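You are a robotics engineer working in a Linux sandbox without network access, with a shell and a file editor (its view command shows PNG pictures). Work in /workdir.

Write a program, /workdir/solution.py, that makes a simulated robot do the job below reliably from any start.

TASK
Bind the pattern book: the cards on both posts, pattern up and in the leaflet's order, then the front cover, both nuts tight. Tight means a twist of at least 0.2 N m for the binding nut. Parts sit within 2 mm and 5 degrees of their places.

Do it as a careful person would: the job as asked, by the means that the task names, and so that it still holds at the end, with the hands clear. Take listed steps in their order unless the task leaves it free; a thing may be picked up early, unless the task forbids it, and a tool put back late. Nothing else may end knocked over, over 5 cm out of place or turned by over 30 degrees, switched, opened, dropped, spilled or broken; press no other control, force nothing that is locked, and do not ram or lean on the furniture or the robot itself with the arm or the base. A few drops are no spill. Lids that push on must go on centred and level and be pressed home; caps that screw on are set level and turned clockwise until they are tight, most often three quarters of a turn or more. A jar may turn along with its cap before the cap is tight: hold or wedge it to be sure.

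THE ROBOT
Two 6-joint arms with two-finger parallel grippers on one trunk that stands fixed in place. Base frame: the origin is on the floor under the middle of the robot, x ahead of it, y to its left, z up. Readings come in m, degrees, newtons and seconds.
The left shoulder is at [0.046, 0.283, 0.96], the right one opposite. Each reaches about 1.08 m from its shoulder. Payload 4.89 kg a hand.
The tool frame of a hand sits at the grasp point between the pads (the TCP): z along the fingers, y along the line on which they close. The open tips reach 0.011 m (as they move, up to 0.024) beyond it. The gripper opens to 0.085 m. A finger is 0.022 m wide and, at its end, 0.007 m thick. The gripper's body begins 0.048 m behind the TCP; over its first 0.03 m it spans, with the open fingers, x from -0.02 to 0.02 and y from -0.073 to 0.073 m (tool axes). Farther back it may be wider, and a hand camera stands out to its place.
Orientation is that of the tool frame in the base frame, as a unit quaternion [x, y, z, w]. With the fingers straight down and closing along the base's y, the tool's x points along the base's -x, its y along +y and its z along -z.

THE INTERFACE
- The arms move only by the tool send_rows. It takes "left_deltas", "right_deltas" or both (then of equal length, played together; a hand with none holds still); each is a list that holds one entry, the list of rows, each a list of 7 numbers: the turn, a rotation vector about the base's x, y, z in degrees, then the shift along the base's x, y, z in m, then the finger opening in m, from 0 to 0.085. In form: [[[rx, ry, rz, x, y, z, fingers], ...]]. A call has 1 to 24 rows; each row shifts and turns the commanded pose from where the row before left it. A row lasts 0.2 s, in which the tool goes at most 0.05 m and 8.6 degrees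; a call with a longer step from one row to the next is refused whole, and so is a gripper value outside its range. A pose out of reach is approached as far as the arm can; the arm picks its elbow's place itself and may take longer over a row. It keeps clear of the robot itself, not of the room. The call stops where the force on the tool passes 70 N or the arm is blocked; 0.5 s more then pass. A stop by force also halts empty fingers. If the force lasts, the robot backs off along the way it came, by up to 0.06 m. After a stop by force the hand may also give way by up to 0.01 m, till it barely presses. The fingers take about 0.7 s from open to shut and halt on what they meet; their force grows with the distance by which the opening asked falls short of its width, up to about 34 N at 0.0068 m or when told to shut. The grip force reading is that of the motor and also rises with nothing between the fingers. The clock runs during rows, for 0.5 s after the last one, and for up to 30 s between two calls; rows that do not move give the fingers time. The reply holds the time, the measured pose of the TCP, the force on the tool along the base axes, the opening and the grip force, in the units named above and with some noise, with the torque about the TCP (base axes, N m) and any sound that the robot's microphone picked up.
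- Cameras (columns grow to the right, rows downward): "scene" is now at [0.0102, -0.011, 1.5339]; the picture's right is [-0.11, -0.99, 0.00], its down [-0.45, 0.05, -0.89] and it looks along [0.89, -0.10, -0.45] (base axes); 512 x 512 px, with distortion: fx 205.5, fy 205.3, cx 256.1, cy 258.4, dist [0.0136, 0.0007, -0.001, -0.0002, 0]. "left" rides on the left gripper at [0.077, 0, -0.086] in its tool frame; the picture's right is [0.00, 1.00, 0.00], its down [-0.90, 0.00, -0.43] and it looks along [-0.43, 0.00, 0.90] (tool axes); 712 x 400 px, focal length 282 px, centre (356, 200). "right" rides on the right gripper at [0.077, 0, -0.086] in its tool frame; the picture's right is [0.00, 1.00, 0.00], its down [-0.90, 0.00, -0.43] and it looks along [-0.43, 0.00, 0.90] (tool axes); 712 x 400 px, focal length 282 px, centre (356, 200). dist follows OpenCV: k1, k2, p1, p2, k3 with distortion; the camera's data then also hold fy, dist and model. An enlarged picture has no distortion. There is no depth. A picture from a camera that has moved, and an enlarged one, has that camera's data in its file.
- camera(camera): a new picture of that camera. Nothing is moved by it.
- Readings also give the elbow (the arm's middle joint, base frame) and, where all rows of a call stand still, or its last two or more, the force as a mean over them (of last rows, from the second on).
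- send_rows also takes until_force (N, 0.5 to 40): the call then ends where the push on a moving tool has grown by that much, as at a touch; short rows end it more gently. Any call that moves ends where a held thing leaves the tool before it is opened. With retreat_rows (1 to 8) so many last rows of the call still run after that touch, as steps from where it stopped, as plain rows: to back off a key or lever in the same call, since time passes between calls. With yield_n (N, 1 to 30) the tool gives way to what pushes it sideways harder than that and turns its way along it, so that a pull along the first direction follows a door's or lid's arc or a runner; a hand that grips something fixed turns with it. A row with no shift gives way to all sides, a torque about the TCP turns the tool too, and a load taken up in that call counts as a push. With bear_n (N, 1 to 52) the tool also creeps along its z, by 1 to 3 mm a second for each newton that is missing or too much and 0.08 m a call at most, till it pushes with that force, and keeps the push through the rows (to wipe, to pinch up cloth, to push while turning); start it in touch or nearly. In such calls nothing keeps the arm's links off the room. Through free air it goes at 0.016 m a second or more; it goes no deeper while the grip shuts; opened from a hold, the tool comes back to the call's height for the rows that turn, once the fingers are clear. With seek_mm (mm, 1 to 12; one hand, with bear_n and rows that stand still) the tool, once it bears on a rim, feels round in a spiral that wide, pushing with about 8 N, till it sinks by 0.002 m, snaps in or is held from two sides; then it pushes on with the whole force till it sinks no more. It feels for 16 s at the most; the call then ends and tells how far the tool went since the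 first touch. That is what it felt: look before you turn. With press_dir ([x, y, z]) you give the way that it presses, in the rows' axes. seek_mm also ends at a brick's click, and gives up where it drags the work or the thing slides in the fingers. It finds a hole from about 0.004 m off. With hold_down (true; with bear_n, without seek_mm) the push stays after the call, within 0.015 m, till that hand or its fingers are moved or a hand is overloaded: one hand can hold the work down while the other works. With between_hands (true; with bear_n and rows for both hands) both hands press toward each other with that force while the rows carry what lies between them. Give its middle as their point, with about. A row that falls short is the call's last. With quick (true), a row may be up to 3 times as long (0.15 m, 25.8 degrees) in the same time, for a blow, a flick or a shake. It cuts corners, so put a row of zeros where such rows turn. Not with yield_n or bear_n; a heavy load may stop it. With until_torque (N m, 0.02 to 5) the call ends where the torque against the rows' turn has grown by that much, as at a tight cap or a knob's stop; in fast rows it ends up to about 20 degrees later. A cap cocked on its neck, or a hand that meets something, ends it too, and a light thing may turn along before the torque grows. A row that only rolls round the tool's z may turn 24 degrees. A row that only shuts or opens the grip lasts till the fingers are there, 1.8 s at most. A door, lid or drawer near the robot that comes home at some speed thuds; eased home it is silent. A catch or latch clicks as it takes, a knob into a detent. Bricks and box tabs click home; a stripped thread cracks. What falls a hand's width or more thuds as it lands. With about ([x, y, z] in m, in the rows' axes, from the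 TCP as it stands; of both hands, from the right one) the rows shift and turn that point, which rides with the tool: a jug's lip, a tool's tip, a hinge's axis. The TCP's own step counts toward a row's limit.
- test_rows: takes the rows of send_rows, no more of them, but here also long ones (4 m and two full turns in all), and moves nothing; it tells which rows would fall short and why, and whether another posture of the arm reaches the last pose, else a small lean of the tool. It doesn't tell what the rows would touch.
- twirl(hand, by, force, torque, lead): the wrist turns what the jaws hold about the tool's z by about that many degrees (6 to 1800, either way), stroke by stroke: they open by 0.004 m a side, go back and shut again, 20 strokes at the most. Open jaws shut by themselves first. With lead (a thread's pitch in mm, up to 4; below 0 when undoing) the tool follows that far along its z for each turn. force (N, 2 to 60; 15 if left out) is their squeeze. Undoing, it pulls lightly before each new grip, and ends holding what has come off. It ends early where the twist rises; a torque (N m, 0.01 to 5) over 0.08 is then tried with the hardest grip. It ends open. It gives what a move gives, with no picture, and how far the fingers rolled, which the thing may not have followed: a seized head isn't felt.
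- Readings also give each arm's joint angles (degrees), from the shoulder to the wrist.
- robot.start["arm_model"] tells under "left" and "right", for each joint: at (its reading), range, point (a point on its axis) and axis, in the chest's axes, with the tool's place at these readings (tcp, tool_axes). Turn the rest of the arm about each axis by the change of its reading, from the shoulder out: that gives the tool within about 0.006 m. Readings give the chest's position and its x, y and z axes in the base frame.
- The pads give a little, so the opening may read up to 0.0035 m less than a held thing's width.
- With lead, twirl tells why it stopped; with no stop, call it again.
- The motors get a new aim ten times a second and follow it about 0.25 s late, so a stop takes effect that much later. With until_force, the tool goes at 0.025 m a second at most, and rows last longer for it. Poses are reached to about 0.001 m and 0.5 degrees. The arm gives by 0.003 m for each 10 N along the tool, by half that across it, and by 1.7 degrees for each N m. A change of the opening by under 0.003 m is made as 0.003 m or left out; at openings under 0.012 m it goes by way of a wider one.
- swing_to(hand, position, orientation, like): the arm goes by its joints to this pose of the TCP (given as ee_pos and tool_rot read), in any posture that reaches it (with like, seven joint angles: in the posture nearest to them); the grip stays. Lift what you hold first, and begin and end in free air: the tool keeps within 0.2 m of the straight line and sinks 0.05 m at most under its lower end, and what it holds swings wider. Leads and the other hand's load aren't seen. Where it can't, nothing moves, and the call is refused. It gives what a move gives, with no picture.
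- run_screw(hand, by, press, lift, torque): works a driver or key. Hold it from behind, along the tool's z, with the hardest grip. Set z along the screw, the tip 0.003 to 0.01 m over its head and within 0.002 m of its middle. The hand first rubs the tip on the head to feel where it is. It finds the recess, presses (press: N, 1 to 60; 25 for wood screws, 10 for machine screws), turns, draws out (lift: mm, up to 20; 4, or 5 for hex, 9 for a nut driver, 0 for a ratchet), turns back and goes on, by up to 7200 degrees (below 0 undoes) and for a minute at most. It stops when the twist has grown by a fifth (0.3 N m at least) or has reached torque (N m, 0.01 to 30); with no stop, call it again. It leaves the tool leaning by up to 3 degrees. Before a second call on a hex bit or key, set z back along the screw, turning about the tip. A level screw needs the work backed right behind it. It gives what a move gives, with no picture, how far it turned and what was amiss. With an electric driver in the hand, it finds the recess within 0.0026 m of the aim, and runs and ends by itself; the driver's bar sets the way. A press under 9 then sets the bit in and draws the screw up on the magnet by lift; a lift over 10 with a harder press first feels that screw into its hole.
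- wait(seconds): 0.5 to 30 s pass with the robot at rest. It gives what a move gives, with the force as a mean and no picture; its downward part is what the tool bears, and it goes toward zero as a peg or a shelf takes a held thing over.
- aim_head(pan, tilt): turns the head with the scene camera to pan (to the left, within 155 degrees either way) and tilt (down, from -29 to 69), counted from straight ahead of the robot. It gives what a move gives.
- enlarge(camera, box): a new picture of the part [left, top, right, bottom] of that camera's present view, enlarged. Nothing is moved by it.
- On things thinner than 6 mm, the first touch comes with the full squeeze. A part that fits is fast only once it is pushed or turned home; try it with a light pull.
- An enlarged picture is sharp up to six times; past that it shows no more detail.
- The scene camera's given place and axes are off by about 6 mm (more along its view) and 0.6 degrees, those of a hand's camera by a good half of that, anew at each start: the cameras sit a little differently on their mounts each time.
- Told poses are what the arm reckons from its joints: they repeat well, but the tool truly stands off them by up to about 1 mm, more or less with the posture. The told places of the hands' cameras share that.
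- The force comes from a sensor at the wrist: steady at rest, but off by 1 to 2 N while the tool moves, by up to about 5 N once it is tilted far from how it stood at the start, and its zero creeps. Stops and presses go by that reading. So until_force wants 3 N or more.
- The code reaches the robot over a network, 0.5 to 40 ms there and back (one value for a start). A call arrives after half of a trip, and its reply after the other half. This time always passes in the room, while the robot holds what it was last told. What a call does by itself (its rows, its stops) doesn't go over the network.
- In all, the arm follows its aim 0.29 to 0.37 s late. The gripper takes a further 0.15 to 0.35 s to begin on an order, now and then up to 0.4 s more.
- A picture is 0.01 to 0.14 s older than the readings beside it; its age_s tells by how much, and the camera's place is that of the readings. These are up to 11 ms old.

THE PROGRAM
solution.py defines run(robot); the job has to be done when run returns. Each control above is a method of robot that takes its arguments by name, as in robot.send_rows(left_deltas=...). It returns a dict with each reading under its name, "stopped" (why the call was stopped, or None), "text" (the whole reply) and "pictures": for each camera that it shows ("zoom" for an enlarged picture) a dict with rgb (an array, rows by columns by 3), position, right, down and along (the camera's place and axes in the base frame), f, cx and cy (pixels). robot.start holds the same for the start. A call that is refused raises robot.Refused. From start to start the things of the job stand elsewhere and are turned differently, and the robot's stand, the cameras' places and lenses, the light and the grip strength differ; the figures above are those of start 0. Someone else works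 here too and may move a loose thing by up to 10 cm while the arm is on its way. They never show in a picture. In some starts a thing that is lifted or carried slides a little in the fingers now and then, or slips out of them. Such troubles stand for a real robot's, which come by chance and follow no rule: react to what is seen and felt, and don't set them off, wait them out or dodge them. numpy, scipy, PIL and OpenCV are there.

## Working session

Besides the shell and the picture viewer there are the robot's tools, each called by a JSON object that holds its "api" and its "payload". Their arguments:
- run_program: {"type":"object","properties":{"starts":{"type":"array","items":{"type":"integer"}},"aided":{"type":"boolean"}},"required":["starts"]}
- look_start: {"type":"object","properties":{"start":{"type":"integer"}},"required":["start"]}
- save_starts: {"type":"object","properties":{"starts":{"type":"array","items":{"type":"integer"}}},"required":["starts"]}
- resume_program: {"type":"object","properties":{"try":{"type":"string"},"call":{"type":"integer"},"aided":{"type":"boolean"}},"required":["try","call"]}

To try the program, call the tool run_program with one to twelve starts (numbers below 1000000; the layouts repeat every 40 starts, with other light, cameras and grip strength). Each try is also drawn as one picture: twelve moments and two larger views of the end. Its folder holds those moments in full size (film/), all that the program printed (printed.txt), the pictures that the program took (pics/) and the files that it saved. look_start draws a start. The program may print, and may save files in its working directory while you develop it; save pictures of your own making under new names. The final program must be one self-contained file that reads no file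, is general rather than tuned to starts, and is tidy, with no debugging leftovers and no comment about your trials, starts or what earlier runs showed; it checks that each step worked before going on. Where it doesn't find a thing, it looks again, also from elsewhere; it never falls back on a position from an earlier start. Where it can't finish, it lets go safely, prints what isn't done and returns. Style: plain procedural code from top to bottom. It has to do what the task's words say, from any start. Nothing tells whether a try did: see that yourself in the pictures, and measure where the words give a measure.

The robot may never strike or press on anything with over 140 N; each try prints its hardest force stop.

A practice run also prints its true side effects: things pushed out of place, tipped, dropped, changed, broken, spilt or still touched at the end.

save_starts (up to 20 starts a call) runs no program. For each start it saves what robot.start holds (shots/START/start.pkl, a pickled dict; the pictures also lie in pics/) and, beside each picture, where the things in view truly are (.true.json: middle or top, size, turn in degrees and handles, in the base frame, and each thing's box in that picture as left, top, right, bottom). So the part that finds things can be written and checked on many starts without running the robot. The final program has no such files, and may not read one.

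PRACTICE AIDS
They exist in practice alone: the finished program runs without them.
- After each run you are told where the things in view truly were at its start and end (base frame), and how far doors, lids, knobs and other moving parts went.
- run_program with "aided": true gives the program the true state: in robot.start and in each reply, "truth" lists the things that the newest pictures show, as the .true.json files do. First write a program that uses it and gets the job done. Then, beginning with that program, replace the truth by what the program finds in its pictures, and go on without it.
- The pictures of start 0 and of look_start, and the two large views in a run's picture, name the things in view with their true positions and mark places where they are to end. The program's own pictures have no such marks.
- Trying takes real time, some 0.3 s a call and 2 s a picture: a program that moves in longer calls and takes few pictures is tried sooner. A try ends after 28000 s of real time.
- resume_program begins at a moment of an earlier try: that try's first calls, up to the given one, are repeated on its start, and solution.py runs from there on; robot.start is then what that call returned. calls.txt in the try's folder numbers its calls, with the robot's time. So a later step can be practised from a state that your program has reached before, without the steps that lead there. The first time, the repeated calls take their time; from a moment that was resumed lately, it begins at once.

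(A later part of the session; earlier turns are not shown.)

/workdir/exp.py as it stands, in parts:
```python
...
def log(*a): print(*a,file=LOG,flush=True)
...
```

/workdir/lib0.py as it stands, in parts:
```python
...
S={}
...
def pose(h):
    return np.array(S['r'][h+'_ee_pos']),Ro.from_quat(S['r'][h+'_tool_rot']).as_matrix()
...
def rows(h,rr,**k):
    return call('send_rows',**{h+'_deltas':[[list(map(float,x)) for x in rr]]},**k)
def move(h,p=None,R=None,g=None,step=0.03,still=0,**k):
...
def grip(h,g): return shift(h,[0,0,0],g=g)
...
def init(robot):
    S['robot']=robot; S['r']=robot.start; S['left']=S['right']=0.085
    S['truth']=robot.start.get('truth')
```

{"api": "run_program", "payload": {"starts": [0,11,19,3,24,5], "aided": true}}

```text
start 0: the program ran to its end; ended at 795 s after 467 calls; force stops 0; side effects: none; picture: runs/009_start0/film.png
truly, at the start (base frame, m): black pattern card middle [0.831, -0.185, 0.762], turned -90.0 degrees; purple pattern card middle [0.931, 0.305, 0.762], turned -90.0 degrees; blue pattern card middle [0.931, -0.345, 0.762], turned -90.0 degrees; green pattern card middle [0.831, 0.145, 0.762], turned -90.0 degrees; yellow pattern card middle [0.931, -0.185, 0.762], turned -90.0 degrees; orange pattern card middle [0.831, 0.305, 0.762], turned -90.0 degrees; red pattern card middle [0.931, 0.145, 0.762], turned -90.0 degrees; front cover middle [0.831, -0.345, 0.763], turned -90.0 degrees; binding nut middle [0.806, 0.02, 0.76], turned -90.0 degrees; binding nut middle [0.806, -0.06, 0.76], turned -90.0 degrees
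truly, at the end (base frame, m): black pattern card middle [0.902, -0.02, 0.766], turned -91.0 degrees; purple pattern card middle [0.901, -0.021, 0.769], turned -91.0 degrees; blue pattern card middle [0.902, -0.021, 0.772], turned -91.0 degrees; green pattern card middle [0.901, -0.021, 0.775], turned -91.0 degrees; yellow pattern card middle [0.901, -0.021, 0.778], turned -91.0 degrees; orange pattern card middle [0.901, -0.02, 0.781], turned -91.0 degrees; red pattern card middle [0.901, -0.021, 0.784], turned -91.0 degrees; front cover middle [0.901, -0.021, 0.788], turned -91.0 degrees; binding nut middle [0.917, 0.021, 0.797], turned -121.0 degrees; binding nut middle [0.917, -0.063, 0.797], turned -125.0 degrees; back cover middle [0.901, -0.02, 0.783], turned -91.0 degrees; kit board middle [0.881, -0.02, 0.752], turned -90.0 degrees; leaflet middle [1.195, -0.053, 0.873], turned -79.0 degrees

start 11: the program ran to its end; ended at 861 s after 487 calls; force stops 0; side effects: none; picture: runs/009_start11/film.png
truly, at the start (base frame, m): black pattern card middle [0.831, -0.135, 0.762], turned -90.0 degrees; purple pattern card middle [0.931, 0.355, 0.762], turned -90.0 degrees; blue pattern card middle [0.931, -0.295, 0.762], turned -90.0 degrees; green pattern card middle [0.831, 0.195, 0.762], turned -90.0 degrees; yellow pattern card middle [0.931, -0.135, 0.762], turned -90.0 degrees; orange pattern card middle [0.831, 0.355, 0.762], turned -90.0 degrees; red pattern card middle [0.931, 0.195, 0.762], turned -90.0 degrees; front cover middle [0.831, -0.295, 0.763], turned -90.0 degrees; binding nut middle [0.794, 0.051, 0.76], turned -70.0 degrees; binding nut middle [0.806, -0.01, 0.76], turned -90.0 degrees; kit board middle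 [0.881, 0.03, 0.752], turned -90.0 degrees; back cover middle [0.901, 0.03, 0.783], turned -90.0 degrees
truly, at the end (base frame, m): black pattern card middle [0.901, 0.03, 0.766], turned -91.0 degrees; purple pattern card middle [0.901, 0.03, 0.769], turned -90.0 degrees; blue pattern card middle [0.901, 0.029, 0.772], turned -91.0 degrees; green pattern card middle [0.901, 0.03, 0.775], turned -90.0 degrees; yellow pattern card middle [0.901, 0.029, 0.778], turned -90.0 degrees; orange pattern card middle [0.901, 0.03, 0.781], turned -91.0 degrees; red pattern card middle [0.901, 0.03, 0.784], turned -91.0 degrees; front cover middle [0.901, 0.03, 0.788], turned -91.0 degrees; binding nut middle [0.917, 0.072, 0.797], turned -107.0 degrees; binding nut middle [0.917, -0.012, 0.797], turned -124.0 degrees; back cover middle [0.901, 0.03, 0.783], turned -91.0 degrees; kit board middle [0.881, 0.03, 0.752], turned -90.0 degrees; leaflet middle [1.201, -0.069, 0.873], turned -89.0 degrees

start 19: the program ran to its end; ended at 1172 s after 716 calls; force stops 0; side effects: none; picture: runs/009_start19/film.png
truly, at the start (base frame, m): black pattern card middle [0.831, 0.015, 0.762], turned -90.0 degrees; purple pattern card middle [0.931, 0.505, 0.762], turned -90.0 degrees; blue pattern card middle [0.931, -0.145, 0.762], turned -90.0 degrees; green pattern card middle [0.831, 0.345, 0.762], turned -90.0 degrees; yellow pattern card middle [0.931, 0.015, 0.762], turned -90.0 degrees; orange pattern card middle [0.831, 0.505, 0.762], turned -90.0 degrees; red pattern card middle [0.931, 0.345, 0.762], turned -90.0 degrees; front cover middle [0.831, -0.145, 0.763], turned -90.0 degrees; binding nut middle [0.788, 0.225, 0.76], turned 19.0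 degrees; binding nut middle [0.791, 0.129, 0.76], turned -54.0 degrees
truly, at the end (base frame, m): black pattern card middle [0.901, 0.18, 0.766], turned -91.0 degrees; purple pattern card middle [0.9, 0.18, 0.769], turned -91.0 degrees; blue pattern card middle [0.901, 0.18, 0.772], turned -90.0 degrees; green pattern card middle [0.901, 0.18, 0.775], turned -91.0 degrees; yellow pattern card middle [0.901, 0.181, 0.778], turned -91.0 degrees; orange pattern card middle [0.9, 0.18, 0.781], turned -91.0 degrees; red pattern card middle [0.9, 0.181, 0.784], turned -91.0 degrees; front cover middle [0.9, 0.18, 0.788], turned -91.0 degrees; binding nut middle [0.917, 0.222, 0.797], turned -14.0 degrees; binding nut middle [0.917, 0.138, 0.797], turned -93.0 degrees; back cover middle [0.901, 0.18, 0.783], turned -91.0 degrees; kit board middle [0.881, 0.18, 0.752], turned -90.0 degrees; leaflet middle [1.175, 0.159, 0.873], turned -91.0 degrees

start 3: the program ran to its end; ended at 1005 s after 646 calls; force stops 0; side effects: none; picture: runs/009_start3/film.png
truly, at the start (base frame, m): black pattern card middle [0.831, -0.085, 0.762], turned -90.0 degrees; purple pattern card middle [0.931, 0.405, 0.762], turned -90.0 degrees; blue pattern card middle [0.931, -0.245, 0.762], turned -90.0 degrees; green pattern card middle [0.831, 0.245, 0.762], turned -90.0 degrees; yellow pattern card middle [0.931, -0.085, 0.762], turned -90.0 degrees; orange pattern card middle [0.831, 0.405, 0.762], turned -90.0 degrees; red pattern card middle [0.931, 0.245, 0.762], turned -90.0 degrees; front cover middle [0.831, -0.245, 0.763], turned -90.0 degrees; binding nut middle [0.812, 0.133, 0.76], turned -117.0 degrees; binding nut middle [0.823, 0.032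, 0.76], turned -13.0 degrees; kit board middle [0.881, 0.08, 0.752], turned -90.0 degrees
truly, at the end (base frame, m): black pattern card middle [0.9, 0.08, 0.766], turned -90.0 degrees; purple pattern card middle [0.9, 0.079, 0.769], turned -90.0 degrees; blue pattern card middle [0.902, 0.08, 0.772], turned -91.0 degrees; green pattern card middle [0.901, 0.08, 0.775], turned -91.0 degrees; yellow pattern card middle [0.901, 0.08, 0.778], turned -90.0 degrees; orange pattern card middle [0.901, 0.08, 0.781], turned -90.0 degrees; red pattern card middle [0.901, 0.08, 0.784], turned -91.0 degrees; front cover middle [0.901, 0.08, 0.788], turned -91.0 degrees; binding nut middle [0.917, 0.121, 0.797], turned -159.0 degrees; binding nut middle [0.917, 0.037, 0.797], turned -47.0 degrees; back cover middle [0.901, 0.08, 0.783], turned -91.0 degrees; kit board middle [0.881, 0.08, 0.752], turned -90.0 degrees; leaflet middle [1.175, 0.056, 0.873], turned -96.0 degrees

start 24: the program ran to its end; ended at 787 s after 455 calls; force stops 0; side effects: none; picture: runs/009_start24/film.png
truly, at the start (base frame, m): black pattern card middle [0.781, 0.015, 0.762], turned -90.0 degrees; purple pattern card middle [0.881, 0.505, 0.762], turned -90.0 degrees; blue pattern card middle [0.881, -0.145, 0.762], turned -90.0 degrees; green pattern card middle [0.781, 0.345, 0.762], turned -90.0 degrees; yellow pattern card middle [0.881, 0.015, 0.762], turned -90.0 degrees; orange pattern card middle [0.781, 0.505, 0.762], turned -90.0 degrees; red pattern card middle [0.881, 0.345, 0.762], turned -90.0 degrees; front cover middle [0.781, -0.145, 0.763], turned -90.0 degrees; binding nut middle [0.758, 0.207, 0.76], turned 38.0 degrees; binding nut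 middle [0.756, 0.14, 0.76], turned -90.0 degrees; back cover middle [0.851, 0.18, 0.783], turned -90.0 degrees; kit board middle [0.831, 0.18, 0.752], turned -90.0 degrees
truly, at the end (base frame, m): black pattern card middle [0.851, 0.18, 0.766], turned -91.0 degrees; purple pattern card middle [0.851, 0.18, 0.769], turned -91.0 degrees; blue pattern card middle [0.85, 0.179, 0.772], turned -91.0 degrees; green pattern card middle [0.851, 0.18, 0.775], turned -91.0 degrees; yellow pattern card middle [0.851, 0.179, 0.778], turned -90.0 degrees; orange pattern card middle [0.85, 0.181, 0.781], turned -91.0 degrees; red pattern card middle [0.85, 0.18, 0.784], turned -91.0 degrees; front cover middle [0.851, 0.18, 0.788], turned -90.0 degrees; binding nut middle [0.867, 0.222, 0.797], turned 7.0 degrees; binding nut middle [0.867, 0.138, 0.797], turned -123.0 degrees; back cover middle [0.851, 0.18, 0.783], turned -91.0 degrees; kit board middle [0.831, 0.18, 0.752], turned -90.0 degrees; leaflet middle [1.128, 0.273, 0.873], turned -93.0 degrees

start 5: the program ran to its end; ended at 767 s after 421 calls; force stops 0; side effects: none; picture: runs/009_start5/film.png
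truly, at the start (base frame, m): black pattern card middle [0.731, -0.035, 0.762], turned -90.0 degrees; purple pattern card middle [0.831, 0.455, 0.762], turned -90.0 degrees; blue pattern card middle [0.831, -0.195, 0.762], turned -90.0 degrees; green pattern card middle [0.731, 0.295, 0.762], turned -90.0 degrees; yellow pattern card middle [0.831, -0.035, 0.762], turned -90.0 degrees; orange pattern card middle [0.731, 0.455, 0.762], turned -90.0 degrees; red pattern card middle [0.831, 0.295, 0.762], turned -90.0 degrees; front cover middle [0.731, -0.195, 0.763], turned -90.0 degrees; binding nut middle [0.713, 0.186, 0.76], turned -90.0 degrees; binding nut middle [0.706, 0.09, 0.76], turned -90.0 degrees; kit board middle [0.781, 0.13, 0.752], turned -90.0 degrees; back cover middle [0.801, 0.13, 0.783], turned -90.0 degrees
truly, at the end (base frame, m): black pattern card middle [0.801, 0.13, 0.766], turned -91.0 degrees; purple pattern card middle [0.801, 0.13, 0.769], turned -91.0 degrees; blue pattern card middle [0.801, 0.13, 0.772], turned -90.0 degrees; green pattern card middle [0.801, 0.131, 0.775], turned -90.0 degrees; yellow pattern card middle [0.801, 0.131, 0.778], turned -90.0 degrees; orange pattern card middle [0.801, 0.13, 0.781], turned -90.0 degrees; red pattern card middle [0.801, 0.131, 0.784], turned -90.0 degrees; front cover middle [0.801, 0.131, 0.788], turned -91.0 degrees; binding nut middle [0.817, 0.172, 0.797], turned -169.0 degrees; binding nut middle [0.817, 0.088, 0.797], turned -122.0 degrees; back cover middle [0.801, 0.131, 0.783], turned -91.0 degrees; kit board middle [0.781, 0.13, 0.752], turned -90.0 degrees; leaflet middle [1.096, 0.132, 0.873], turned -98.0 degrees
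```

```bash
cd /workdir; ls runs/009_start0; grep -H -E "LOST|MOVED|GIVE|sound|heard" runs/009_*/log.txt | cut -c1-200; for s in 0 11 19 3 24 5; do echo == $s; grep -E "^(black|purple|blue|green|yellow|orange|red|front|nut)" runs/009_start$s/log.txt | sed -E 's/np.float64\([-0-9.e]*\),?//g; s/ pattern card//' | tr '\n' ' '; echo; grep -c stroke runs/009_start$s/log.txt; done; sed -n '/^nut0/,/^nut1/p' runs/009_start11/log.txt | cut -c1-140 | awk 'NR<22 || NR>38' | head -50
```

```text
calls.txt
film
film.png
log.txt
pics
printed.txt
solution.py
== 0
black ( 'right', 180, -10, 0) purple ( 'left', 0, -20, 0) blue ( 'right', 180, -10, 0) green ( 'right', 180, -15, 0.01) yellow ( 'right', 180, -10, 0) orange ( 'left', 0, -20, 0) red ( 'left', 0, -20, 0) front cover ( 'right', 180, -10, 0) nut0 ( 'left', 15, ) nut1 ( 'right', 10, ) 
48
== 11
black ( 'left', 0, -15, 0) purple ( 'left', 0, -10, 0) blue ( 'right', 180, -20, 0) green ( 'left', 0, -10, 0) yellow ( 'right', 180, -20, 0) orange ( 'left', 0, -10, 0) red ( 'left', 0, -10, 0) front cover ( 'right', 180, -20, 0) nut0 ( 'left', 10, ) nut1 ( 'right', 15, ) 
49
== 19
black ( 'left', 0, 0, 0) purple ( 'left', 0, 0, 0) blue ( 'right', 180, 0, 0) blue ( 'left', 0, 0, 0) green ( 'left', 0, 0, 0) yellow ( 'left', 0, -25, -0.01) orange ( 'left', 0, 0, 0) red ( 'left', 0, 0, 0) front cover ( 'left', 0, -15, -0.01) nut0 ( 'left', 0, ) nut1 ( 'left', 0, ) 
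60
== 3
black ( 'left', 0, -5, 0) purple ( 'left', 0, 0, 0) blue ( 'right', 180, 0, 0) blue ( 'left', 0, -5, 0) green ( 'left', 0, 0, 0) yellow ( 'right', 180, -15, 0) yellow ( 'left', 0, -5, 0) orange ( 'left', 0, 0, 0) red ( 'left', 0, 0, 0) front cover ( 'right', 180, 0, 0) front cover ( 'left', 0, -5, 0) nut0 ( 'left', 0, ) nut1 ( 'left', 10, ) 
55
== 24
black ( 'left', 0, 0, 0) purple ( 'left', 0, 0, 0) blue ( 'right', 180, 0, 0) blue ( 'left', 0, 0, 0) green ( 'left', 0, 0, 0) yellow ( 'left', 0, 0, -0.01) orange ( 'left', 0, 0, 0) red ( 'left', 0, 0, 0) front cover ( 'left', 0, 0, -0.01) nut0 ( 'left', 0, ) nut1 ( 'left', 0, ) 
46
== 5
black ( 'left', 0, 0, 0) purple ( 'left', 0, 0, 0) blue ( 'right', 180, -5, 0) green ( 'left', 0, 0, 0) yellow ( 'left', 0, 0, 0) orange ( 'left', 0, 0, 0) red ( 'left', 0, 0, 0) front cover ( 'left', 0, 0, 0) nut0 ( 'left', 0, ) nut1 ( 'left', 0, ) 
46
nut0 (np.float64(9.974213258111554), 'left', 10, np.float64(-22.100481306840866))
 gripped t 217.3 [0.7892 0.052  0.7804] F [-0.1, -0.8, 0.2] M [0.12, 0.01, 0.0] gap 0.0252 19.6 el 70.7
      t 218.1 nut0 [0.794, 0.05, 0.782] -69.0 1 rel [  4.  -2. -19.] gap 0.0252
      t 219.0 nut0 [0.794, 0.05, 0.805] -69.0 1 rel [  4.  -2. -19.] gap 0.0252
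      t 219.8 nut0 [0.794, 0.05, 0.826] -69.0 1 rel [  5.  -2. -20.] gap 0.0252
      t 220.9 nut0 [0.836, 0.057, 0.826] -69.0 1 rel [  5.  -2. -20.] gap 0.0252
      t 221.9 nut0 [0.876, 0.065, 0.826] -69.0 1 rel [  5.  -2. -19.] gap 0.0252
      t 223.0 nut0 [0.919, 0.071, 0.827] -69.0 1 rel [  5.  -2. -20.] gap 0.0252
      t 223.9 nut0 [0.917, 0.071, 0.817] -69.0 1 rel [  4.  -2. -19.] gap 0.0252
   stopped: stopped in row 17 (left hand): the force on the tool changed by as much as was asked; the commanded pose now lies on the row's l
      t 228.6 nut0 [0.918, 0.071, 0.803] -69.0 0 rel [  5.  -2. -20.] gap 0.0252
 touch t 228.6 [0.913  0.0733 0.823 ] F [-0.2, 0.4, 0.7] M [-0.09, 0.02, 0.0] gap 0.0252 19.1 el 37.0
  z 0.7954444085670987
  stroke 0 50 t 230.9 [0.9155 0.076  0.823 ] F [1.0, 0.9, 0.0] M [0.04, 0.04, 0.01] gap 0.0252 19.2 el 28.3
      t 241.9 nut0 [0.916, 0.071, 0.803] 142.0 0 rel [  1.  -5. -20.] gap 0.0259
  stroke 1 150 t 241.9 [0.915  0.0756 0.8233] F [-0.3, 1.0, -0.4] M [0.03, -0.09, 0.03] gap 0.0259 18.9 el 28.3
  stroke 2 249 t 252.8 [0.9163 0.0752 0.823 ] F [-0.6, -1.0, 0.2] M [0.09, -0.13, 0.04] gap 0.0255 19.1 el 28.7
  stroke 3 350 t 263.8 [0.9156 0.0761 0.8225] F [-1.0, 4.6, 0.3] M [0.13, -0.1, 0.03] gap 0.0252 19.1 el 29.0
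  stroke 4 449 t 275.3 [0.9162 0.0752 0.8217] F [0.1, -0.1, 0.2] M [0.07, -0.08, 0.03] gap 0.0259 18.8 el 28.4
  stroke 5 549 t 286.2 [0.9151 0.0758 0.8221] F [-0.1, 0.5, -0.3] M [0.05, -0.05, 0.01] gap 0.0255 19.3 el 28.4
      t 297.1 nut0 [0.917, 0.071, 0.801] 2.0 0 rel [  1.  -4. -21.] gap 0.0252
  stroke 18 1849 t 429.0 [0.9157 0.0755 0.8173] F [-1.1, 0.4, 0.0] M [0.04, -0.2, 0.05] gap 0.0252 19.4 el 29.5
  stroke 19 1949 t 439.7 [0.9159 0.0757 0.8177] F [0.1, 0.0, 0.1] M [0.05, -0.14, 0.04] gap 0.0259 18.9 el 29.3
  stroke 20 2049 t 451.1 [0.9162 0.0754 0.8174] F [0.4, 0.5, 0.0] M [-0.01, -0.07, 0.04] gap 0.0259 18.8 el 28.8
      t 452.4 nut0 [0.917, 0.072, 0.797] 43.0 0 rel [  1.  -3. -20.] gap 0.0359
  stroke 21 2149 t 462.0 [0.9161 0.0757 0.8174] F [-0.2, 1.2, -0.1] M [-0.06, -0.14, 0.1] gap 0.0252 19.1 el 29.0
   stopped: stopped in row 5 (left hand): the torque grew by the amount asked; the commanded pose is now the measured one
  stroke 22 2177 t 471.4 [0.9127 0.0715 0.8181] F [-0.8, -0.6, 0.4] M [0.11, 0.02, -0.16] gap 0.0252 17.4 el 36.4
  tight t 473.7 [0.9128 0.0715 0.8182] F [0.6, -0.6, 0.7] M [0.06, -0.06, 0.11] gap 0.0252 32.9 el 36.7
  tight t 474.9 [0.913  0.0717 0.8182] F [0.1, -0.1, 0.1] M [0.04, -0.09, 0.11] gap 0.0252 32.8 el 37.0
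  tight t 476.2 [0.913  0.0719 0.8181] F [-0.5, -0.1, 0.2] M [0.06, -0.09, 0.15] gap 0.0252 32.9 el 37.3
  tight t 477.4 [0.913  0.0723 0.8182] F [0.1, -0.2, 0.6] M [0.08, -0.01, 0.17] gap 0.0252 32.7 el 37.6
  tight t 478.7 [0.913  0.0725 0.8182] F [-0.5, 0.4, 0.1] M [0.05, -0.08, 0.16] gap 0.0252 33.0 el 37.8
  tight t 479.9 [0.9131 0.0727 0.8182] F [-0.2, 0.2, 0.4] M [0.03, -0.01, 0.22] gap 0.0252 32.9 el 38.0
  tight t 481.2 [0.9133 0.0727 0.8182] F [0.2, -0.2, 0.0] M [0.11, 0.01, 0.23] gap 0.0252 33.4 el 38.1
  tight t 482.5 [0.9133 0.073  0.8182] F [-0.1, 0.2, 0.5] M [0.14, -0.05, 0.25] gap 0.0252 33.2 el 38.1
  tight t 483.7 [0.9134 0.0732 0.8182] F [-0.2, -0.2, 0.3] M [0.13, -0.04, 0.26] gap 0.0255 33.0 el 38.1
  tight t 485.0 [0.9135 0.0737 0.8182] F [-0.3, 0.0, 0.7] M [0.12, -0.05, 0.28] gap 0.0255 33.7 el 38.0
  tight t 486.2 [0.9136 0.0739 0.8182] F [0.0, -0.3, 0.2] M [0.15, -0.04, 0.27] gap 0.0255 33.7 el 37.8
  tight t 487.5 [0.9137 0.0742 0.8181] F [0.4, 0.0, 0.4] M [0.08, 0.0, 0.2] gap 0.0259 33.9 el 37.6
   stopped: stopped in row 11 (left hand): the torque grew by the amount asked; the commanded pose is now the measured one
  stroke 23 2234 t 496.9 [0.9139 0.074  0.8177] F [-0.6, -1.2, 0.0] M [0.11, -0.04, 0.0] gap 0.0255 19.2 el 36.6
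  tight t 499.4 [0.9141 0.0741 0.8178] F [0.2, -1.0, -0.1] M [0.16, -0.09, 0.26] gap 0.0255 32.9 el 36.4
  tight t 500.7 [0.9141 0.0743 0.8177] F [0.1, -0.5, 0.4] M [0.17, 0.0, 0.27] gap 0.0255 33.1 el 36.2
  tight t 501.9 [0.9142 0.0745 0.8177] F [-0.2, 0.1, 0.1] M [0.06, -0.06, 0.2] gap 0.0259 33.9 el 35.9
  tight t 503.2 [0.9144 0.0744 0.8177] F [-0.5, 0.0, 0.5] M [0.03, -0.13, 0.18] gap 0.0259 34.1 el 35.5
  tight t 504.4 [0.9146 0.0745 0.8177] F [0.0, -0.1, 0.5] M [0.06, -0.05, 0.13] gap 0.0259 34.2 el 35.2
  tight t 505.7 [0.9148 0.0746 0.8177] F [-0.5, -0.4, -0.2] M [0.12, -0.12, 0.13] gap 0.0259 33.3 el 34.7
  tight t 506.9 [0.9149 0.0747 0.8177] F [0.0, -0.3, -0.1] M [0.09, -0.1, 0.06] gap 0.0255 32.8 el 34.2
  tight t 508.2 [0.9151 0.075  0.8177] F [0.3, 0.2, 0.7] M [0.07, -0.01, 0.02] gap 0.0255 32.7 el 33.6
```

```bash
cd /workdir; python3 - <<'EOF'
import re,glob
for s in (0,11,19,3,24,5):
    print('==',s)
    cur=None; rel=[]; tq=[]
    def flush():
        if cur: print('  ',cur,'rel',sorted(set(rel))[:1],sorted(set(rel))[-1:], ' '.join(tq[:34]))
    held=False
    for l in open(f'runs/009_start{s}/log.txt'):
        if re.match(r'[a-z]',l): flush(); cur=l.split()[0]; rel=[]; tq=[]; continue
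        if 'gripped' in l: held=True
        if ' down' in l or 'touch' in l: held=False
        m=re.match(r'\s+t ([\d.]+) (\w+).*\] (\S+) (\d+) rel \[(.*)\]',l)
        if m and cur:
            if m[2]!=cur: print('   OTHER',l.strip()[:120])
            elif held: rel.append(tuple(int(float(x)) for x in m[5].split())[::-1]+(int(m[4]),))
        m=re.match(r'\s+tight.*M \[.*, (\S+)\] gap \S+ (\S+)',l)
        if m: tq.append(m[1][1:] if not tq or True else '');  g=m[2]
        if 'stroke' in l and tq: tq.append('|')
    flush(); print('  grip',g)
EOF
```

```text
== 0
   black rel [(-14, 3, 0, 0)] [(-13, 4, 0, 0)] 
   purple rel [(-15, -8, 0, 0)] [(-14, -7, -1, 0)] 
   blue rel [(-14, 3, 0, 0)] [(-13, 4, 0, 0)] 
   green rel [(-14, 14, 0, 0)] [(-14, 15, 1, 0)] 
   yellow rel [(-14, 3, 0, 0)] [(-13, 3, 0, 0)] 
   orange rel [(-16, -7, 0, 0)] [(-15, -7, 0, 0)] 
   red rel [(-15, -8, 0, 0)] [(-14, -7, 1, 0)] 
   front rel [(-17, 3, 0, 1)] [(-14, 4, 0, 0)] 
   nut0 rel [(-21, -3, 5, 0)] [(-20, -3, 6, 0)] .06 .12 .14 .13 .15 .23 .25 .2 .24 .28 .28 .25 | .29
   OTHER t 593.4 nut0 [0.918, 0.021, 0.797] -121.0 0 rel [  5.  81. -25.] gap 0.0256
   OTHER t 615.2 nut0 [0.918, 0.023, 0.797] -121.0 0 rel [  4.  83. -24.] gap 0.0252
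   OTHER t 752.9 nut0 [0.916, 0.022, 0.797] -120.0 0 rel [  2.  87. -20.] gap 0.0252
   OTHER t 755.2 nut0 [0.918, 0.022, 0.797] -121.0 0 rel [  5.  87. -20.] gap 0.0252
   OTHER t 775.8 nut0 [0.916, 0.021, 0.797] -121.0 0 rel [  0.  87. -21.] gap 0.0252
   OTHER t 778.5 nut0 [0.918, 0.021, 0.797] -121.0 0 rel [  3.  87. -21.] gap 0.0252
   nut1 rel [(-21, 1, 3, 1)] [(-20, 2, 3, 1)] .08 .12 .14 .19 .18 .21 .21 .24 .26 .27 .27 .22 | .27 .28 .28 .24 .19 .16 .14 .09 .0 .16 .2 .31
  grip 33.7
== 11
   black rel [(-15, -5, 0, 0)] [(-14, -5, 0, 0)] 
   purple rel [(-16, -4, 0, 0)] [(-14, -3, 0, 0)] 
   blue rel [(-15, 6, -1, 0)] [(-15, 7, 0, 0)] 
   green rel [(-14, -3, 0, 1)] [(-13, -3, 0, 1)] 
   yellow rel [(-15, 6, -1, 0)] [(-15, 7, 0, 0)] 
   orange rel [(-15, -4, 0, 0)] [(-14, -3, 0, 1)] 
   red rel [(-14, -4, 0, 0)] [(-13, -3, 0, 0)] 
   front rel [(-16, 6, 0, 0)] [(-15, 7, 0, 0)] 
   nut0 rel [(-20, -2, 5, 0)] [(-19, -2, 5, 1)] .11 .11 .15 .17 .16 .22 .23 .25 .26 .28 .27 .2 | .26 .27 .2 .18 .13 .13 .06 .02 .14 .25 .26 .26 | .26 .24 .19 .15 .14 .1 .0 .02
   nut1 rel [(-21, 3, 6, 0)] [(-20, 3, 5, 0)] .09 .15 .14 .18 .14 .19 .22 .26 .31
  grip 33.6
== 19
   black rel [(-17, 0, 0, 0)] [(-11, 0, 0, 0)] 
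   purple rel [(-13, -1, 0, 0)] [(-12, 1, -1, 0)] 
   blue rel [(-12, 0, -1, 0)] [(-12, 1, 0, 0)] 
   blue rel [(-12, 1, 0, 0)] [(-11, 1, 0, 0)] 
   green rel [(-14, 0, -1, 0)] [(-13, 0, 0, 1)] 
   yellow rel [(-18, -18, -1, 4)] [(-16, -18, 0, 0)] 
   orange rel [(-13, 0, -1, 0)] [(-12, 0, 0, 1)] 
   red rel [(-12, 0, -1, 0)] [(-11, 1, 0, 0)] 
   front rel [(-15, -16, 0, 0)] [(-14, -15, 0, 0)] 
   OTHER t 520.5 front cover [0.9, 0.179, 0.789] -91.0 1 rel [-18. -43. -28.] gap 0.0255
   OTHER t 526.6 black pattern card [0.901, 0.18, 0.767] -91.0 2 rel [-17. -42. -49.] gap 0.0252
   OTHER t 526.6 purple pattern card [0.9, 0.179, 0.77] -91.0 2 rel [-18. -43. -46.] gap 0.0252
   OTHER t 526.6 blue pattern card [0.9, 0.18, 0.773] -90.0 2 rel [-18. -42. -43.] gap 0.0252
   OTHER t 526.6 green pattern card [0.901, 0.179, 0.776] -91.0 2 rel [-17. -43. -40.] gap 0.0252
   OTHER t 526.6 yellow pattern card [0.9, 0.18, 0.779] -91.0 2 rel [-18. -42. -37.] gap 0.0252
   OTHER t 526.6 orange pattern card [0.9, 0.179, 0.782] -91.0 2 rel [-18. -43. -34.] gap 0.0252
   OTHER t 526.6 red pattern card [0.9, 0.181, 0.785] -91.0 2 rel [-18. -41. -31.] gap 0.0252
   OTHER t 526.6 back cover [0.9, 0.18, 0.784] -91.0 2 rel [-18. -42. -32.] gap 0.0252
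   OTHER t 528.7 black pattern card [0.9, 0.18, 0.766] -90.0 0 rel [-18. -43. -50.] gap 0.0364
   OTHER t 528.7 purple pattern card [0.9, 0.18, 0.769] -90.0 0 rel [-18. -43. -47.] gap 0.0364
   OTHER t 528.7 blue pattern card [0.9, 0.18, 0.772] -90.0 0 rel [-18. -43. -44.] gap 0.0364
   OTHER t 528.7 green pattern card [0.9, 0.18, 0.775] -90.0 0 rel [-18. -43. -41.] gap 0.0364
   OTHER t 528.7 yellow pattern card [0.9, 0.181, 0.778] -90.0 0 rel [-18. -42. -38.] gap 0.0364
   OTHER t 528.7 orange pattern card [0.9, 0.18, 0.781] -90.0 0 rel [-18. -43. -35.] gap 0.0364
   OTHER t 528.7 red pattern card [0.9, 0.181, 0.784] -90.0 0 rel [-18. -42. -32.] gap 0.0364
   OTHER t 528.7 back cover [0.9, 0.181, 0.783] -90.0 0 rel [-18. -42. -33.] gap 0.0364
   OTHER t 592.6 black pattern card [0.901, 0.18, 0.767] -91.0 2 rel [-17. -42. -49.] gap 0.0252
   OTHER t 592.6 purple pattern card [0.9, 0.18, 0.77] -91.0 2 rel [-18. -42. -46.] gap 0.0252
   OTHER t 592.6 blue pattern card [0.9, 0.18, 0.773] -90.0 2 rel [-18. -42. -43.] gap 0.0252
   OTHER t 592.6 green pattern card [0.901, 0.179, 0.776] -91.0 2 rel [-17. -43. -40.] gap 0.0252
   OTHER t 592.6 yellow pattern card [0.9, 0.181, 0.779] -91.0 2 rel [-18. -41. -37.] gap 0.0252
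   OTHER t 592.6 orange pattern card [0.9, 0.18, 0.782] -91.0 2 rel [-18. -42. -34.] gap 0.0252
   OTHER t 592.6 red pattern card [0.9, 0.181, 0.785] -91.0 2 rel [-18. -41. -31.] gap 0.0252
   OTHER t 592.6 back cover [0.9, 0.18, 0.784] -91.0 2 rel [-18. -42. -32.] gap 0.0252
   OTHER t 597.5 black pattern card [0.901, 0.18, 0.766] -90.0 0 rel [-16. -42. -50.] gap 0.0364
   OTHER t 597.5 purple pattern card [0.9, 0.18, 0.769] -90.0 0 rel [-17. -42. -47.] gap 0.0364
   OTHER t 597.5 blue pattern card [0.9, 0.18, 0.772] -90.0 0 rel [-17. -42. -44.] gap 0.0364
   OTHER t 597.5 green pattern card [0.901, 0.179, 0.775] -91.0 0 rel [-16. -43. -41.] gap 0.0364
   OTHER t 597.5 yellow pattern card [0.9, 0.181, 0.778] -91.0 0 rel [-17. -41. -38.] gap 0.0364
   OTHER t 597.5 orange pattern card [0.9, 0.18, 0.781] -90.0 0 rel [-17. -42. -35.] gap 0.0364
   OTHER t 597.5 red pattern card [0.9, 0.181, 0.784] -90.0 0 rel [-17. -41. -32.] gap 0.0364
   OTHER t 597.5 back cover [0.901, 0.18, 0.783] -90.0 0 rel [-16. -42. -33.] gap 0.0364
   OTHER t 689.3 black pattern card [0.901, 0.179, 0.767] -90.0 2 rel [-16. -43. -49.] gap 0.0255
   OTHER t 689.3 purple pattern card [0.9, 0.179, 0.77] -91.0 2 rel [-17. -43. -46.] gap 0.0255
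   OTHER t 689.3 blue pattern card [0.9, 0.179, 0.773] -90.0 2 rel [-17. -43. -43.] gap 0.0255
   OTHER t 689.3 green pattern card [0.901, 0.179, 0.776] -91.0 2 rel [-16. -43. -40.] gap 0.0255
   OTHER t 689.3 yellow pattern card [0.9, 0.18, 0.779] -91.0 2 rel [-17. -42. -37.] gap 0.0255
   OTHER t 689.3 orange pattern card [0.9, 0.179, 0.782] -91.0 2 rel [-17. -43. -34.] gap 0.0255
   OTHER t 689.3 red pattern card [0.9, 0.18, 0.785] -91.0 2 rel [-17. -42. -31.] gap 0.0255
   OTHER t 689.3 back cover [0.9, 0.18, 0.784] -91.0 2 rel [-17. -42. -32.] gap 0.0255
   OTHER t 695.0 black pattern card [0.901, 0.179, 0.766] -90.0 0 rel [-16. -43. -50.] gap 0.0364
   OTHER t 695.0 purple pattern card [0.9, 0.179, 0.769] -90.0 0 rel [-17. -43. -47.] gap 0.0364
   OTHER t 695.0 blue pattern card [0.9, 0.179, 0.772] -90.0 0 rel [-17. -43. -44.] gap 0.0364
   OTHER t 695.0 green pattern card [0.901, 0.179, 0.775] -91.0 0 rel [-16. -43. -41.] gap 0.0364
   OTHER t 695.0 yellow pattern card [0.9, 0.18, 0.778] -91.0 0 rel [-17. -42. -38.] gap 0.0364
   OTHER t 695.0 orange pattern card [0.9, 0.179, 0.781] -90.0 0 rel [-17. -43. -35.] gap 0.0364
   OTHER t 695.0 red pattern card [0.9, 0.18, 0.784] -91.0 0 rel [-17. -42. -32.] gap 0.0364
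   OTHER t 695.0 back cover [0.901, 0.18, 0.783] -90.0 0 rel [-16. -42. -33.] gap 0.0364
   nut0 rel [(-19, -1, 0, 0)] [(-19, 0, 1, 0)] .12 .11 .1 .08 .06 .08 .04 .13 .13 .17 .19 .2 | .12 .09 .09 .05 .03 .15 .15 .18 .17 .15 .14 .13 | .17 .13 .12 .11 .09 .05 .02 .17
   OTHER t 824.1 black pattern card [0.901, 0.181, 0.766] -90.0 0 rel [-16.  43. -53.] gap 0.0255
   OTHER t 850.3 nut0 [0.917, 0.223, 0.797] -13.0 0 rel [ -1.  85. -22.] gap 0.0252
   OTHER t 861.6 black pattern card [0.901, 0.179, 0.766] -90.0 0 rel [-16.  40. -53.] gap 0.0255
   OTHER t 861.6 nut0 [0.918, 0.221, 0.797] -13.0 0 rel [  1.  82. -22.] gap 0.0255
   OTHER t 989.8 nut0 [0.916, 0.222, 0.797] -13.0 0 rel [ -1.  83. -19.] gap 0.0252
   OTHER t 1011.7 nut0 [0.918, 0.222, 0.797] -13.0 0 rel [  1.  85. -20.] gap 0.0255
   OTHER t 1012.9 nut0 [0.916, 0.221, 0.797] -13.0 0 rel [ -1.  84. -20.] gap 0.0252
   OTHER t 1060.7 nut0 [0.918, 0.222, 0.797] -14.0 0 rel [  2.  84. -20.] gap 0.0252
   OTHER t 1081.3 nut0 [0.916, 0.222, 0.797] -13.0 0 rel [ -1.  84. -18.] gap 0.0252
   OTHER t 1128.6 nut0 [0.918, 0.222, 0.797] -13.0 0 rel [  1.  84. -20.] gap 0.0259
   nut1 rel [(-19, 0, 0, 0)] [(-18, 0, 1, 1)] .1 .11 .12 .15 .2 .17 .24 .17 .17 .18 .12 .12 | .21 .15 .2 .14 .12 .11 .1 .06 .0 .16 .21 .21 | .26 .23 .17 .15 .12 .13 .07 .06
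  grip 20.5
== 3
   black rel [(-14, -2, 0, 0)] [(-13, -1, 0, 0)] 
   purple rel [(-13, -1, 0, 0)] [(-12, -1, 0, 0)] 
   blue rel [(-16, 0, 0, 0)] [(-12, 1, 0, 0)] 
   blue rel [(-13, -2, -1, 0)] [(-13, -2, 0, 1)] 
   green rel [(-12, 0, 0, 0)] [(-11, 1, 0, 0)] 
   yellow rel [(-15, 6, 0, 0)] [(-14, 6, 0, 1)] 
   yellow rel [(-15, -3, -1, 0)] [(-14, -2, 0, 0)] 
   orange rel [(-13, 0, 0, 1)] [(-11, 1, 0, 0)] 
   red rel [(-13, 0, -1, 0)] [(-12, 1, 0, 0)] 
   front rel [(-13, 0, 0, 0)] [(-12, 0, 1, 0)] 
   front rel [(-14, -3, 0, 0)] [(-13, -2, 0, 0)] 
   nut0 rel [(-19, -1, -1, 0)] [(-18, 0, 0, 0)] .07 .09 .08 .13 .14 .11 .16 .17 .21 .26 .18 .16 | .22 .18 .18 .17 .11 .09 .07 0.01 .02 .12 .18 .25 | .21 .19 .16 .16 .17 .12 .09 .06
   nut1 rel [(-21, -3, 3, 0)] [(-20, -2, 3, 1)] .13 .16 .17 .17 .18 .2 .23 .23 .17 .21 .1 .11 | .22 .2 .17 .15 .11 .05 0.03 .1 .22 .23 .23 .19 | .3
  grip 30.2
== 24
   black rel [(-13, 0, 0, 0)] [(-12, 0, 0, 0)] 
   purple rel [(-13, 0, -1, 0)] [(-12, 1, -1, 0)] 
   blue rel [(-13, -1, 0, 0)] [(-12, 0, 0, 0)] 
   blue rel [(-13, 0, -1, 1)] [(-12, 0, 0, 0)] 
   green rel [(-13, -1, 0, 0)] [(-12, 0, 0, 0)] 
   yellow rel [(-13, -11, -1, 0)] [(-12, -11, -1, 0)] 
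   orange rel [(-12, 0, -1, 0)] [(-12, 1, -1, 0)] 
   red rel [(-12, 0, -1, 0)] [(-11, 0, -1, 0)] 
   front rel [(-13, -10, -1, 1)] [(-12, -10, 0, 1)] 
   nut0 rel [(-19, -1, 0, 1)] [(-18, 0, 0, 1)] .12 .1 .16 .12 .18 .21 .2 .27 .22 .25 .29
   nut1 rel [(-18, -1, -1, 0)] [(-18, 0, 0, 1)] .09 .14 .16 .14 .17 .17 .2 .25 .26 .29
  grip 28.9
== 5
   black rel [(-12, 0, 0, 0)] [(-12, 1, 1, 1)] 
   purple rel [(-13, -1, 0, 0)] [(-12, 0, 1, 1)] 
   blue rel [(-13, 1, 0, 0)] [(-12, 2, 0, 0)] 
   green rel [(-13, 1, 0, 0)] [(-12, 1, 1, 0)] 
   yellow rel [(-12, -1, 0, 1)] [(-11, 0, 1, 1)] 
   orange rel [(-13, -1, 0, 0)] [(-12, 0, 0, 0)] 
   red rel [(-12, -1, 0, 0)] [(-12, 0, 1, 0)] 
   front rel [(-13, 0, 1, 0)] [(-13, 1, 1, 0)] 
   OTHER t 261.7 yellow pattern card [0.8, 0.131, 0.778] -89.0 0 rel [-17. -41. -46.] gap 0.0256
   OTHER t 261.7 front cover [0.8, 0.131, 0.788] -90.0 0 rel [-17. -41. -36.] gap 0.0256
   OTHER t 265.4 orange pattern card [0.8, 0.131, 0.782] -90.0 1 rel [-16. -40. -42.] gap 0.0256
   OTHER t 311.3 black pattern card [0.801, 0.131, 0.768] -90.0 1 rel [-16. -40. -55.] gap 0.0253
   OTHER t 311.3 purple pattern card [0.8, 0.13, 0.771] -90.0 1 rel [-17. -41. -52.] gap 0.0253
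   OTHER t 311.3 blue pattern card [0.8, 0.13, 0.774] -90.0 1 rel [-17. -41. -49.] gap 0.0253
   OTHER t 313.4 black pattern card [0.801, 0.13, 0.766] -90.0 0 rel [-16. -40. -57.] gap 0.0365
   OTHER t 313.4 purple pattern card [0.8, 0.13, 0.769] -90.0 0 rel [-17. -40. -54.] gap 0.0365
   OTHER t 313.4 blue pattern card [0.8, 0.13, 0.772] -90.0 0 rel [-17. -40. -51.] gap 0.0365
   OTHER t 323.1 black pattern card [0.8, 0.131, 0.768] -90.0 1 rel [-16. -40. -55.] gap 0.026
   OTHER t 323.1 purple pattern card [0.8, 0.13, 0.771] -90.0 1 rel [-16. -41. -52.] gap 0.026
   OTHER t 323.1 blue pattern card [0.8, 0.13, 0.774] -90.0 1 rel [-16. -41. -49.] gap 0.026
   OTHER t 323.1 green pattern card [0.801, 0.131, 0.777] -90.0 1 rel [-15. -40. -46.] gap 0.026
   OTHER t 325.3 black pattern card [0.801, 0.131, 0.766] -90.0 0 rel [-15. -40. -57.] gap 0.0359
   OTHER t 325.3 purple pattern card [0.8, 0.13, 0.769] -90.0 0 rel [-16. -41. -54.] gap 0.0359
   OTHER t 325.3 blue pattern card [0.8, 0.13, 0.772] -90.0 0 rel [-16. -41. -51.] gap 0.0359
   OTHER t 325.3 green pattern card [0.801, 0.131, 0.775] -90.0 0 rel [-15. -40. -48.] gap 0.0359
   OTHER t 334.9 black pattern card [0.801, 0.131, 0.768] -90.0 1 rel [-15. -40. -54.] gap 0.0256
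   OTHER t 337.1 black pattern card [0.801, 0.131, 0.766] -90.0 0 rel [-15. -39. -56.] gap 0.0359
   OTHER t 393.5 black pattern card [0.801, 0.131, 0.768] -90.0 1 rel [-16. -40. -53.] gap 0.026
   OTHER t 393.5 purple pattern card [0.8, 0.13, 0.771] -90.0 1 rel [-17. -41. -50.] gap 0.026
   OTHER t 393.5 blue pattern card [0.8, 0.131, 0.774] -90.0 1 rel [-17. -40. -47.] gap 0.026
   OTHER t 393.5 green pattern card [0.801, 0.132, 0.777] -90.0 1 rel [-16. -39. -44.] gap 0.026
   OTHER t 393.5 yellow pattern card [0.8, 0.131, 0.78] -89.0 1 rel [-17. -40. -41.] gap 0.026
   OTHER t 393.5 red pattern card [0.8, 0.131, 0.786] -90.0 1 rel [-17. -40. -35.] gap 0.026
   OTHER t 393.5 back cover [0.801, 0.131, 0.785] -90.0 1 rel [-16. -40. -36.] gap 0.026
   OTHER t 395.3 black pattern card [0.801, 0.131, 0.766] -90.0 0 rel [-16. -40. -55.] gap 0.0359
   OTHER t 395.3 purple pattern card [0.8, 0.13, 0.769] -90.0 0 rel [-17. -41. -52.] gap 0.0359
   OTHER t 395.3 blue pattern card [0.8, 0.13, 0.772] -90.0 0 rel [-17. -41. -49.] gap 0.0359
   OTHER t 395.3 green pattern card [0.801, 0.131, 0.775] -90.0 0 rel [-16. -40. -46.] gap 0.0359
   OTHER t 395.3 yellow pattern card [0.801, 0.131, 0.778] -89.0 0 rel [-16. -40. -43.] gap 0.0359
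   OTHER t 395.3 red pattern card [0.8, 0.131, 0.784] -90.0 0 rel [-17. -40. -37.] gap 0.0359
   OTHER t 395.3 back cover [0.801, 0.131, 0.783] -90.0 0 rel [-16. -40. -38.] gap 0.0359
   nut0 rel [(-19, 2, 1, 1)] [(-17, 1, 0, 1)] .11 .12 .14 .2 .24 .21 .28 .23 .25 .31
   OTHER t 496.1 front cover [0.802, 0.131, 0.788] -90.0 0 rel [-15.  44. -33.] gap 0.0256
   OTHER t 690.8 front cover [0.8, 0.131, 0.788] -90.0 0 rel [-17.  43. -29.] gap 0.0256
   nut1 rel [(-19, 2, 0, 0)] [(-18, 2, 0, 0)] .11 .15 .16 .19 .23 .26 .26 .26 .32
  grip 39.8
```

```bash
cd /workdir; sed -n '/^nut0/,/^nut1/p' runs/009_start19/log.txt | grep -E "stroke (19|2[0-3]) |^nut0" | cut -c1-140; awk '$2>415 && $2<500' runs/009_start19/calls.txt | awk '{printf "%s:%s ",$1,$2}'; cp exp.py exp_aided.py
```

```text
nut0 (np.float64(-0.041089998228583835), 'left', 0, np.float64(-13.009264200079667))
  stroke 19 1950 t 474.8 [0.917  0.2226 0.8166] F [-0.1, 0.3, 0.4] M [-0.01, -0.02, 0.0] gap 0.0259 20.7 el 36.8
  stroke 20 2050 t 489.9 [0.9169 0.2221 0.8165] F [0.1, 0.9, 0.8] M [-0.05, -0.03, -0.02] gap 0.0252 6.2 el 36.3
  stroke 21 2149 t 501.2 [0.9169 0.2222 0.816 ] F [-0.1, 0.0, 0.7] M [0.06, -0.11, 0.03] gap 0.0255 20.7 el 36.4
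  stroke 22 2165 t 510.3 [0.9171 0.2222 0.8162] F [-0.8, 1.1, 0.1] M [-0.01, -0.01, -0.07] gap 0.0259 20.7 el 36.6
  stroke 23 2166 t 534.5 [0.9168 0.2219 0.8172] F [-0.6, 1.5, 0.6] M [-0.02, 0.0, -0.15] gap 0.0259 20.9 el 36.7
258:416.7 259:417.9 260:421.5 261:422.3 262:424.3 263:428.0 264:429.2 265:432.8 266:433.6 267:435.9 268:440.3 269:442.4 270:446.0 271:446.8 272:448.6 273:452.2 274:453.8 275:457.5 276:458.3 277:460.1 278:463.8 279:465.0 280:468.6 281:469.4 282:471.2 283:474.8 284:476.2 285:479.8 286:480.6 287:486.3 288:489.9 289:491.1 290:494.7 291:495.6 292:497.6 
```

```bash
cd /workdir; cat > exp.py <<'EOF'
def ny():
    t=[t for t in S['r']['truth'] if 'nut' in t['name'] and t['centre'][2]>0.78]
    return (t[0]['yaw'],t[0]['centre'][2]) if t else None
def ty(h): return round(np.degrees(np.arctan2(-pose(h)[1][1,0],-pose(h)[1][0,0])),1)
def st(h,tag):
    r=S['r']; print(tag,r['time'],'tool',ty(h),'nut',ny(),'Mz',r[h+'_moment'][2],'Fz',r[h+'_wrist_force'][2],r[h+'_finger_gap'],r[h+'_grip_force'],(r['stopped'] or '')[:20])
def call(name,**k):
    r=getattr(S['robot'],name)(**k)
    if 'left_ee_pos' in r: S['r']=r
    return r
def run(robot):
    init(robot); h='left'; S[h]=0.036
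    call('camera',camera=h); call('wait',seconds=0.5); st(h,'0')
    p0,R0=pose(h); p0=np.array([0.917,0.2222,0.8162])
    for th in (0.12,0.16,0.2,0.24,0.28,0.32):
        grip(h,0); st(h,'grip')
        rows(h,[[0,0,-4,0,0,0,0]]*24,until_torque=th); st(h,' until %.2f'%th)
        grip(h,0.034); move(h,p0,R0); st(h,' open')
    grip(h,0)
    rows(h,[[0,0,-8,0,0,0,0]]*12); st(h,' plain 8')
    grip(h,0.034); move(h,p0,R0); grip(h,0)
    rows(h,[[0,0,-23,0,0,0,0]]*4); st(h,' plain 23')
    grip(h,0.034); move(h,p0,R0)
    r=call('twirl',hand=h,by=120,torque=0.4,force=60); st(h,'twirl'); print(r['text'].split('head pan')[1])
EOF
cat lib0.py elb.txt exp.py > solution.py
```

```text
(no output)
```

{"api": "resume_program", "payload": {"try": "009_start19", "call": 291, "aided": true}}

```text
start 19: the program ran to its end; ended at 572 s after 35 calls; force stops 0; side effects: none; picture: runs/010_start19/film.png
truly, at the start (base frame, m): black pattern card middle [0.831, 0.015, 0.762], turned -90.0 degrees; purple pattern card middle [0.931, 0.505, 0.762], turned -90.0 degrees; blue pattern card middle [0.931, -0.145, 0.762], turned -90.0 degrees; green pattern card middle [0.831, 0.345, 0.762], turned -90.0 degrees; yellow pattern card middle [0.931, 0.015, 0.762], turned -90.0 degrees; orange pattern card middle [0.831, 0.505, 0.762], turned -90.0 degrees; red pattern card middle [0.931, 0.345, 0.762], turned -90.0 degrees; front cover middle [0.831, -0.145, 0.763], turned -90.0 degrees; binding nut middle [0.788, 0.225, 0.76], turned 19.0 degrees; binding nut middle [0.791, 0.129, 0.76], turned -54.0 degrees
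truly, at the end (base frame, m): purple pattern card middle [0.9, 0.179, 0.769], turned -91.0 degrees; blue pattern card middle [0.9, 0.18, 0.772], turned -90.0 degrees; yellow pattern card middle [0.901, 0.18, 0.778], turned -91.0 degrees; orange pattern card middle [0.9, 0.179, 0.781], turned -91.0 degrees; red pattern card middle [0.9, 0.181, 0.784], turned -91.0 degrees; front cover middle [0.9, 0.18, 0.788], turned -91.0 degrees; binding nut middle [0.917, 0.222, 0.797], turned -7.0 degrees; back cover middle [0.901, 0.18, 0.783], turned -91.0 degrees; kit board middle [0.881, 0.18, 0.752], turned -90.0 degrees; leaflet middle [1.175, 0.159, 0.873], turned -91.0 degrees
0 496.6 tool 36.8 nut (133.0, 0.798) Mz 0.0 Fz 0.4 0.0357 0.1 
grip 497.9 tool 36.8 nut (133.0, 0.798) Mz 0.01 Fz 0.3 0.0255 21.1 
 until 0.12 503.3 tool -58.9 nut (37.0, 0.797) Mz 0.07 Fz 0.3 0.0255 22.1 
 open 507.9 tool 36.7 nut (37.0, 0.797) Mz -0.01 Fz 0.7 0.0347 0.0 
grip 509.1 tool 36.7 nut (37.0, 0.797) Mz 0.0 Fz 0.9 0.0259 21.6 
 until 0.16 512.2 tool 16.9 nut (19.0, 0.797) Mz -0.09 Fz 0.3 0.0259 21.5 stopped in row 6 (le
 open 514.8 tool 37.1 nut (19.0, 0.797) Mz 0.02 Fz 0.6 0.0339 0.1 
grip 516.2 tool 37.1 nut (20.0, 0.797) Mz 0.03 Fz 0.6 0.0252 21.1 
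 until 0.20 518.1 tool 24.8 nut (10.0, 0.797) Mz -0.14 Fz 0.6 0.0252 21.9 stopped in row 4 (le
 open 520.4 tool 36.8 nut (10.0, 0.797) Mz -0.02 Fz -0.1 0.0343 0.1 
grip 521.6 tool 36.8 nut (10.0, 0.797) Mz 0.01 Fz 1.0 0.0259 22.0 
 until 0.24 523.8 tool 22.6 nut (8.0, 0.798) Mz -0.06 Fz 0.3 0.0252 21.8 stopped in row 5 (le
 open 526.2 tool 37.2 nut (8.0, 0.797) Mz 0.02 Fz 0.3 0.0343 0.0 
grip 527.5 tool 37.2 nut (8.0, 0.797) Mz 0.02 Fz 0.4 0.0259 22.0 
 until 0.28 529.8 tool 14.3 nut (1.0, 0.797) Mz -0.07 Fz 0.3 0.0252 21.8 stopped in row 7 (le
 open 532.5 tool 37.1 nut (2.0, 0.797) Mz 0.0 Fz 0.2 0.0343 0.1 
grip 533.8 tool 37.1 nut (1.0, 0.797) Mz 0.02 Fz 1.1 0.0259 21.8 
 until 0.32 541.6 tool -58.5 nut (-3.0, 0.797) Mz 0.14 Fz 0.6 0.0259 21.7 
 open 546.2 tool 37.0 nut (-3.0, 0.797) Mz 0.0 Fz -0.2 0.0339 0.0 
 plain 8 550.5 tool -58.9 nut (-4.0, 0.798) Mz 0.2 Fz 0.4 0.0259 21.5 
 plain 23 557.7 tool -55.1 nut (-5.0, 0.797) Mz 0.21 Fz 0.9 0.0255 21.8 
twirl 571.7 tool -82.8 nut (-7.0, 0.797) Mz 0.01 Fz -0.3 0.0385 0.0 
, tilt: [0.0, 38.1]
fingers rolled: 120.0
strokes: 2
```

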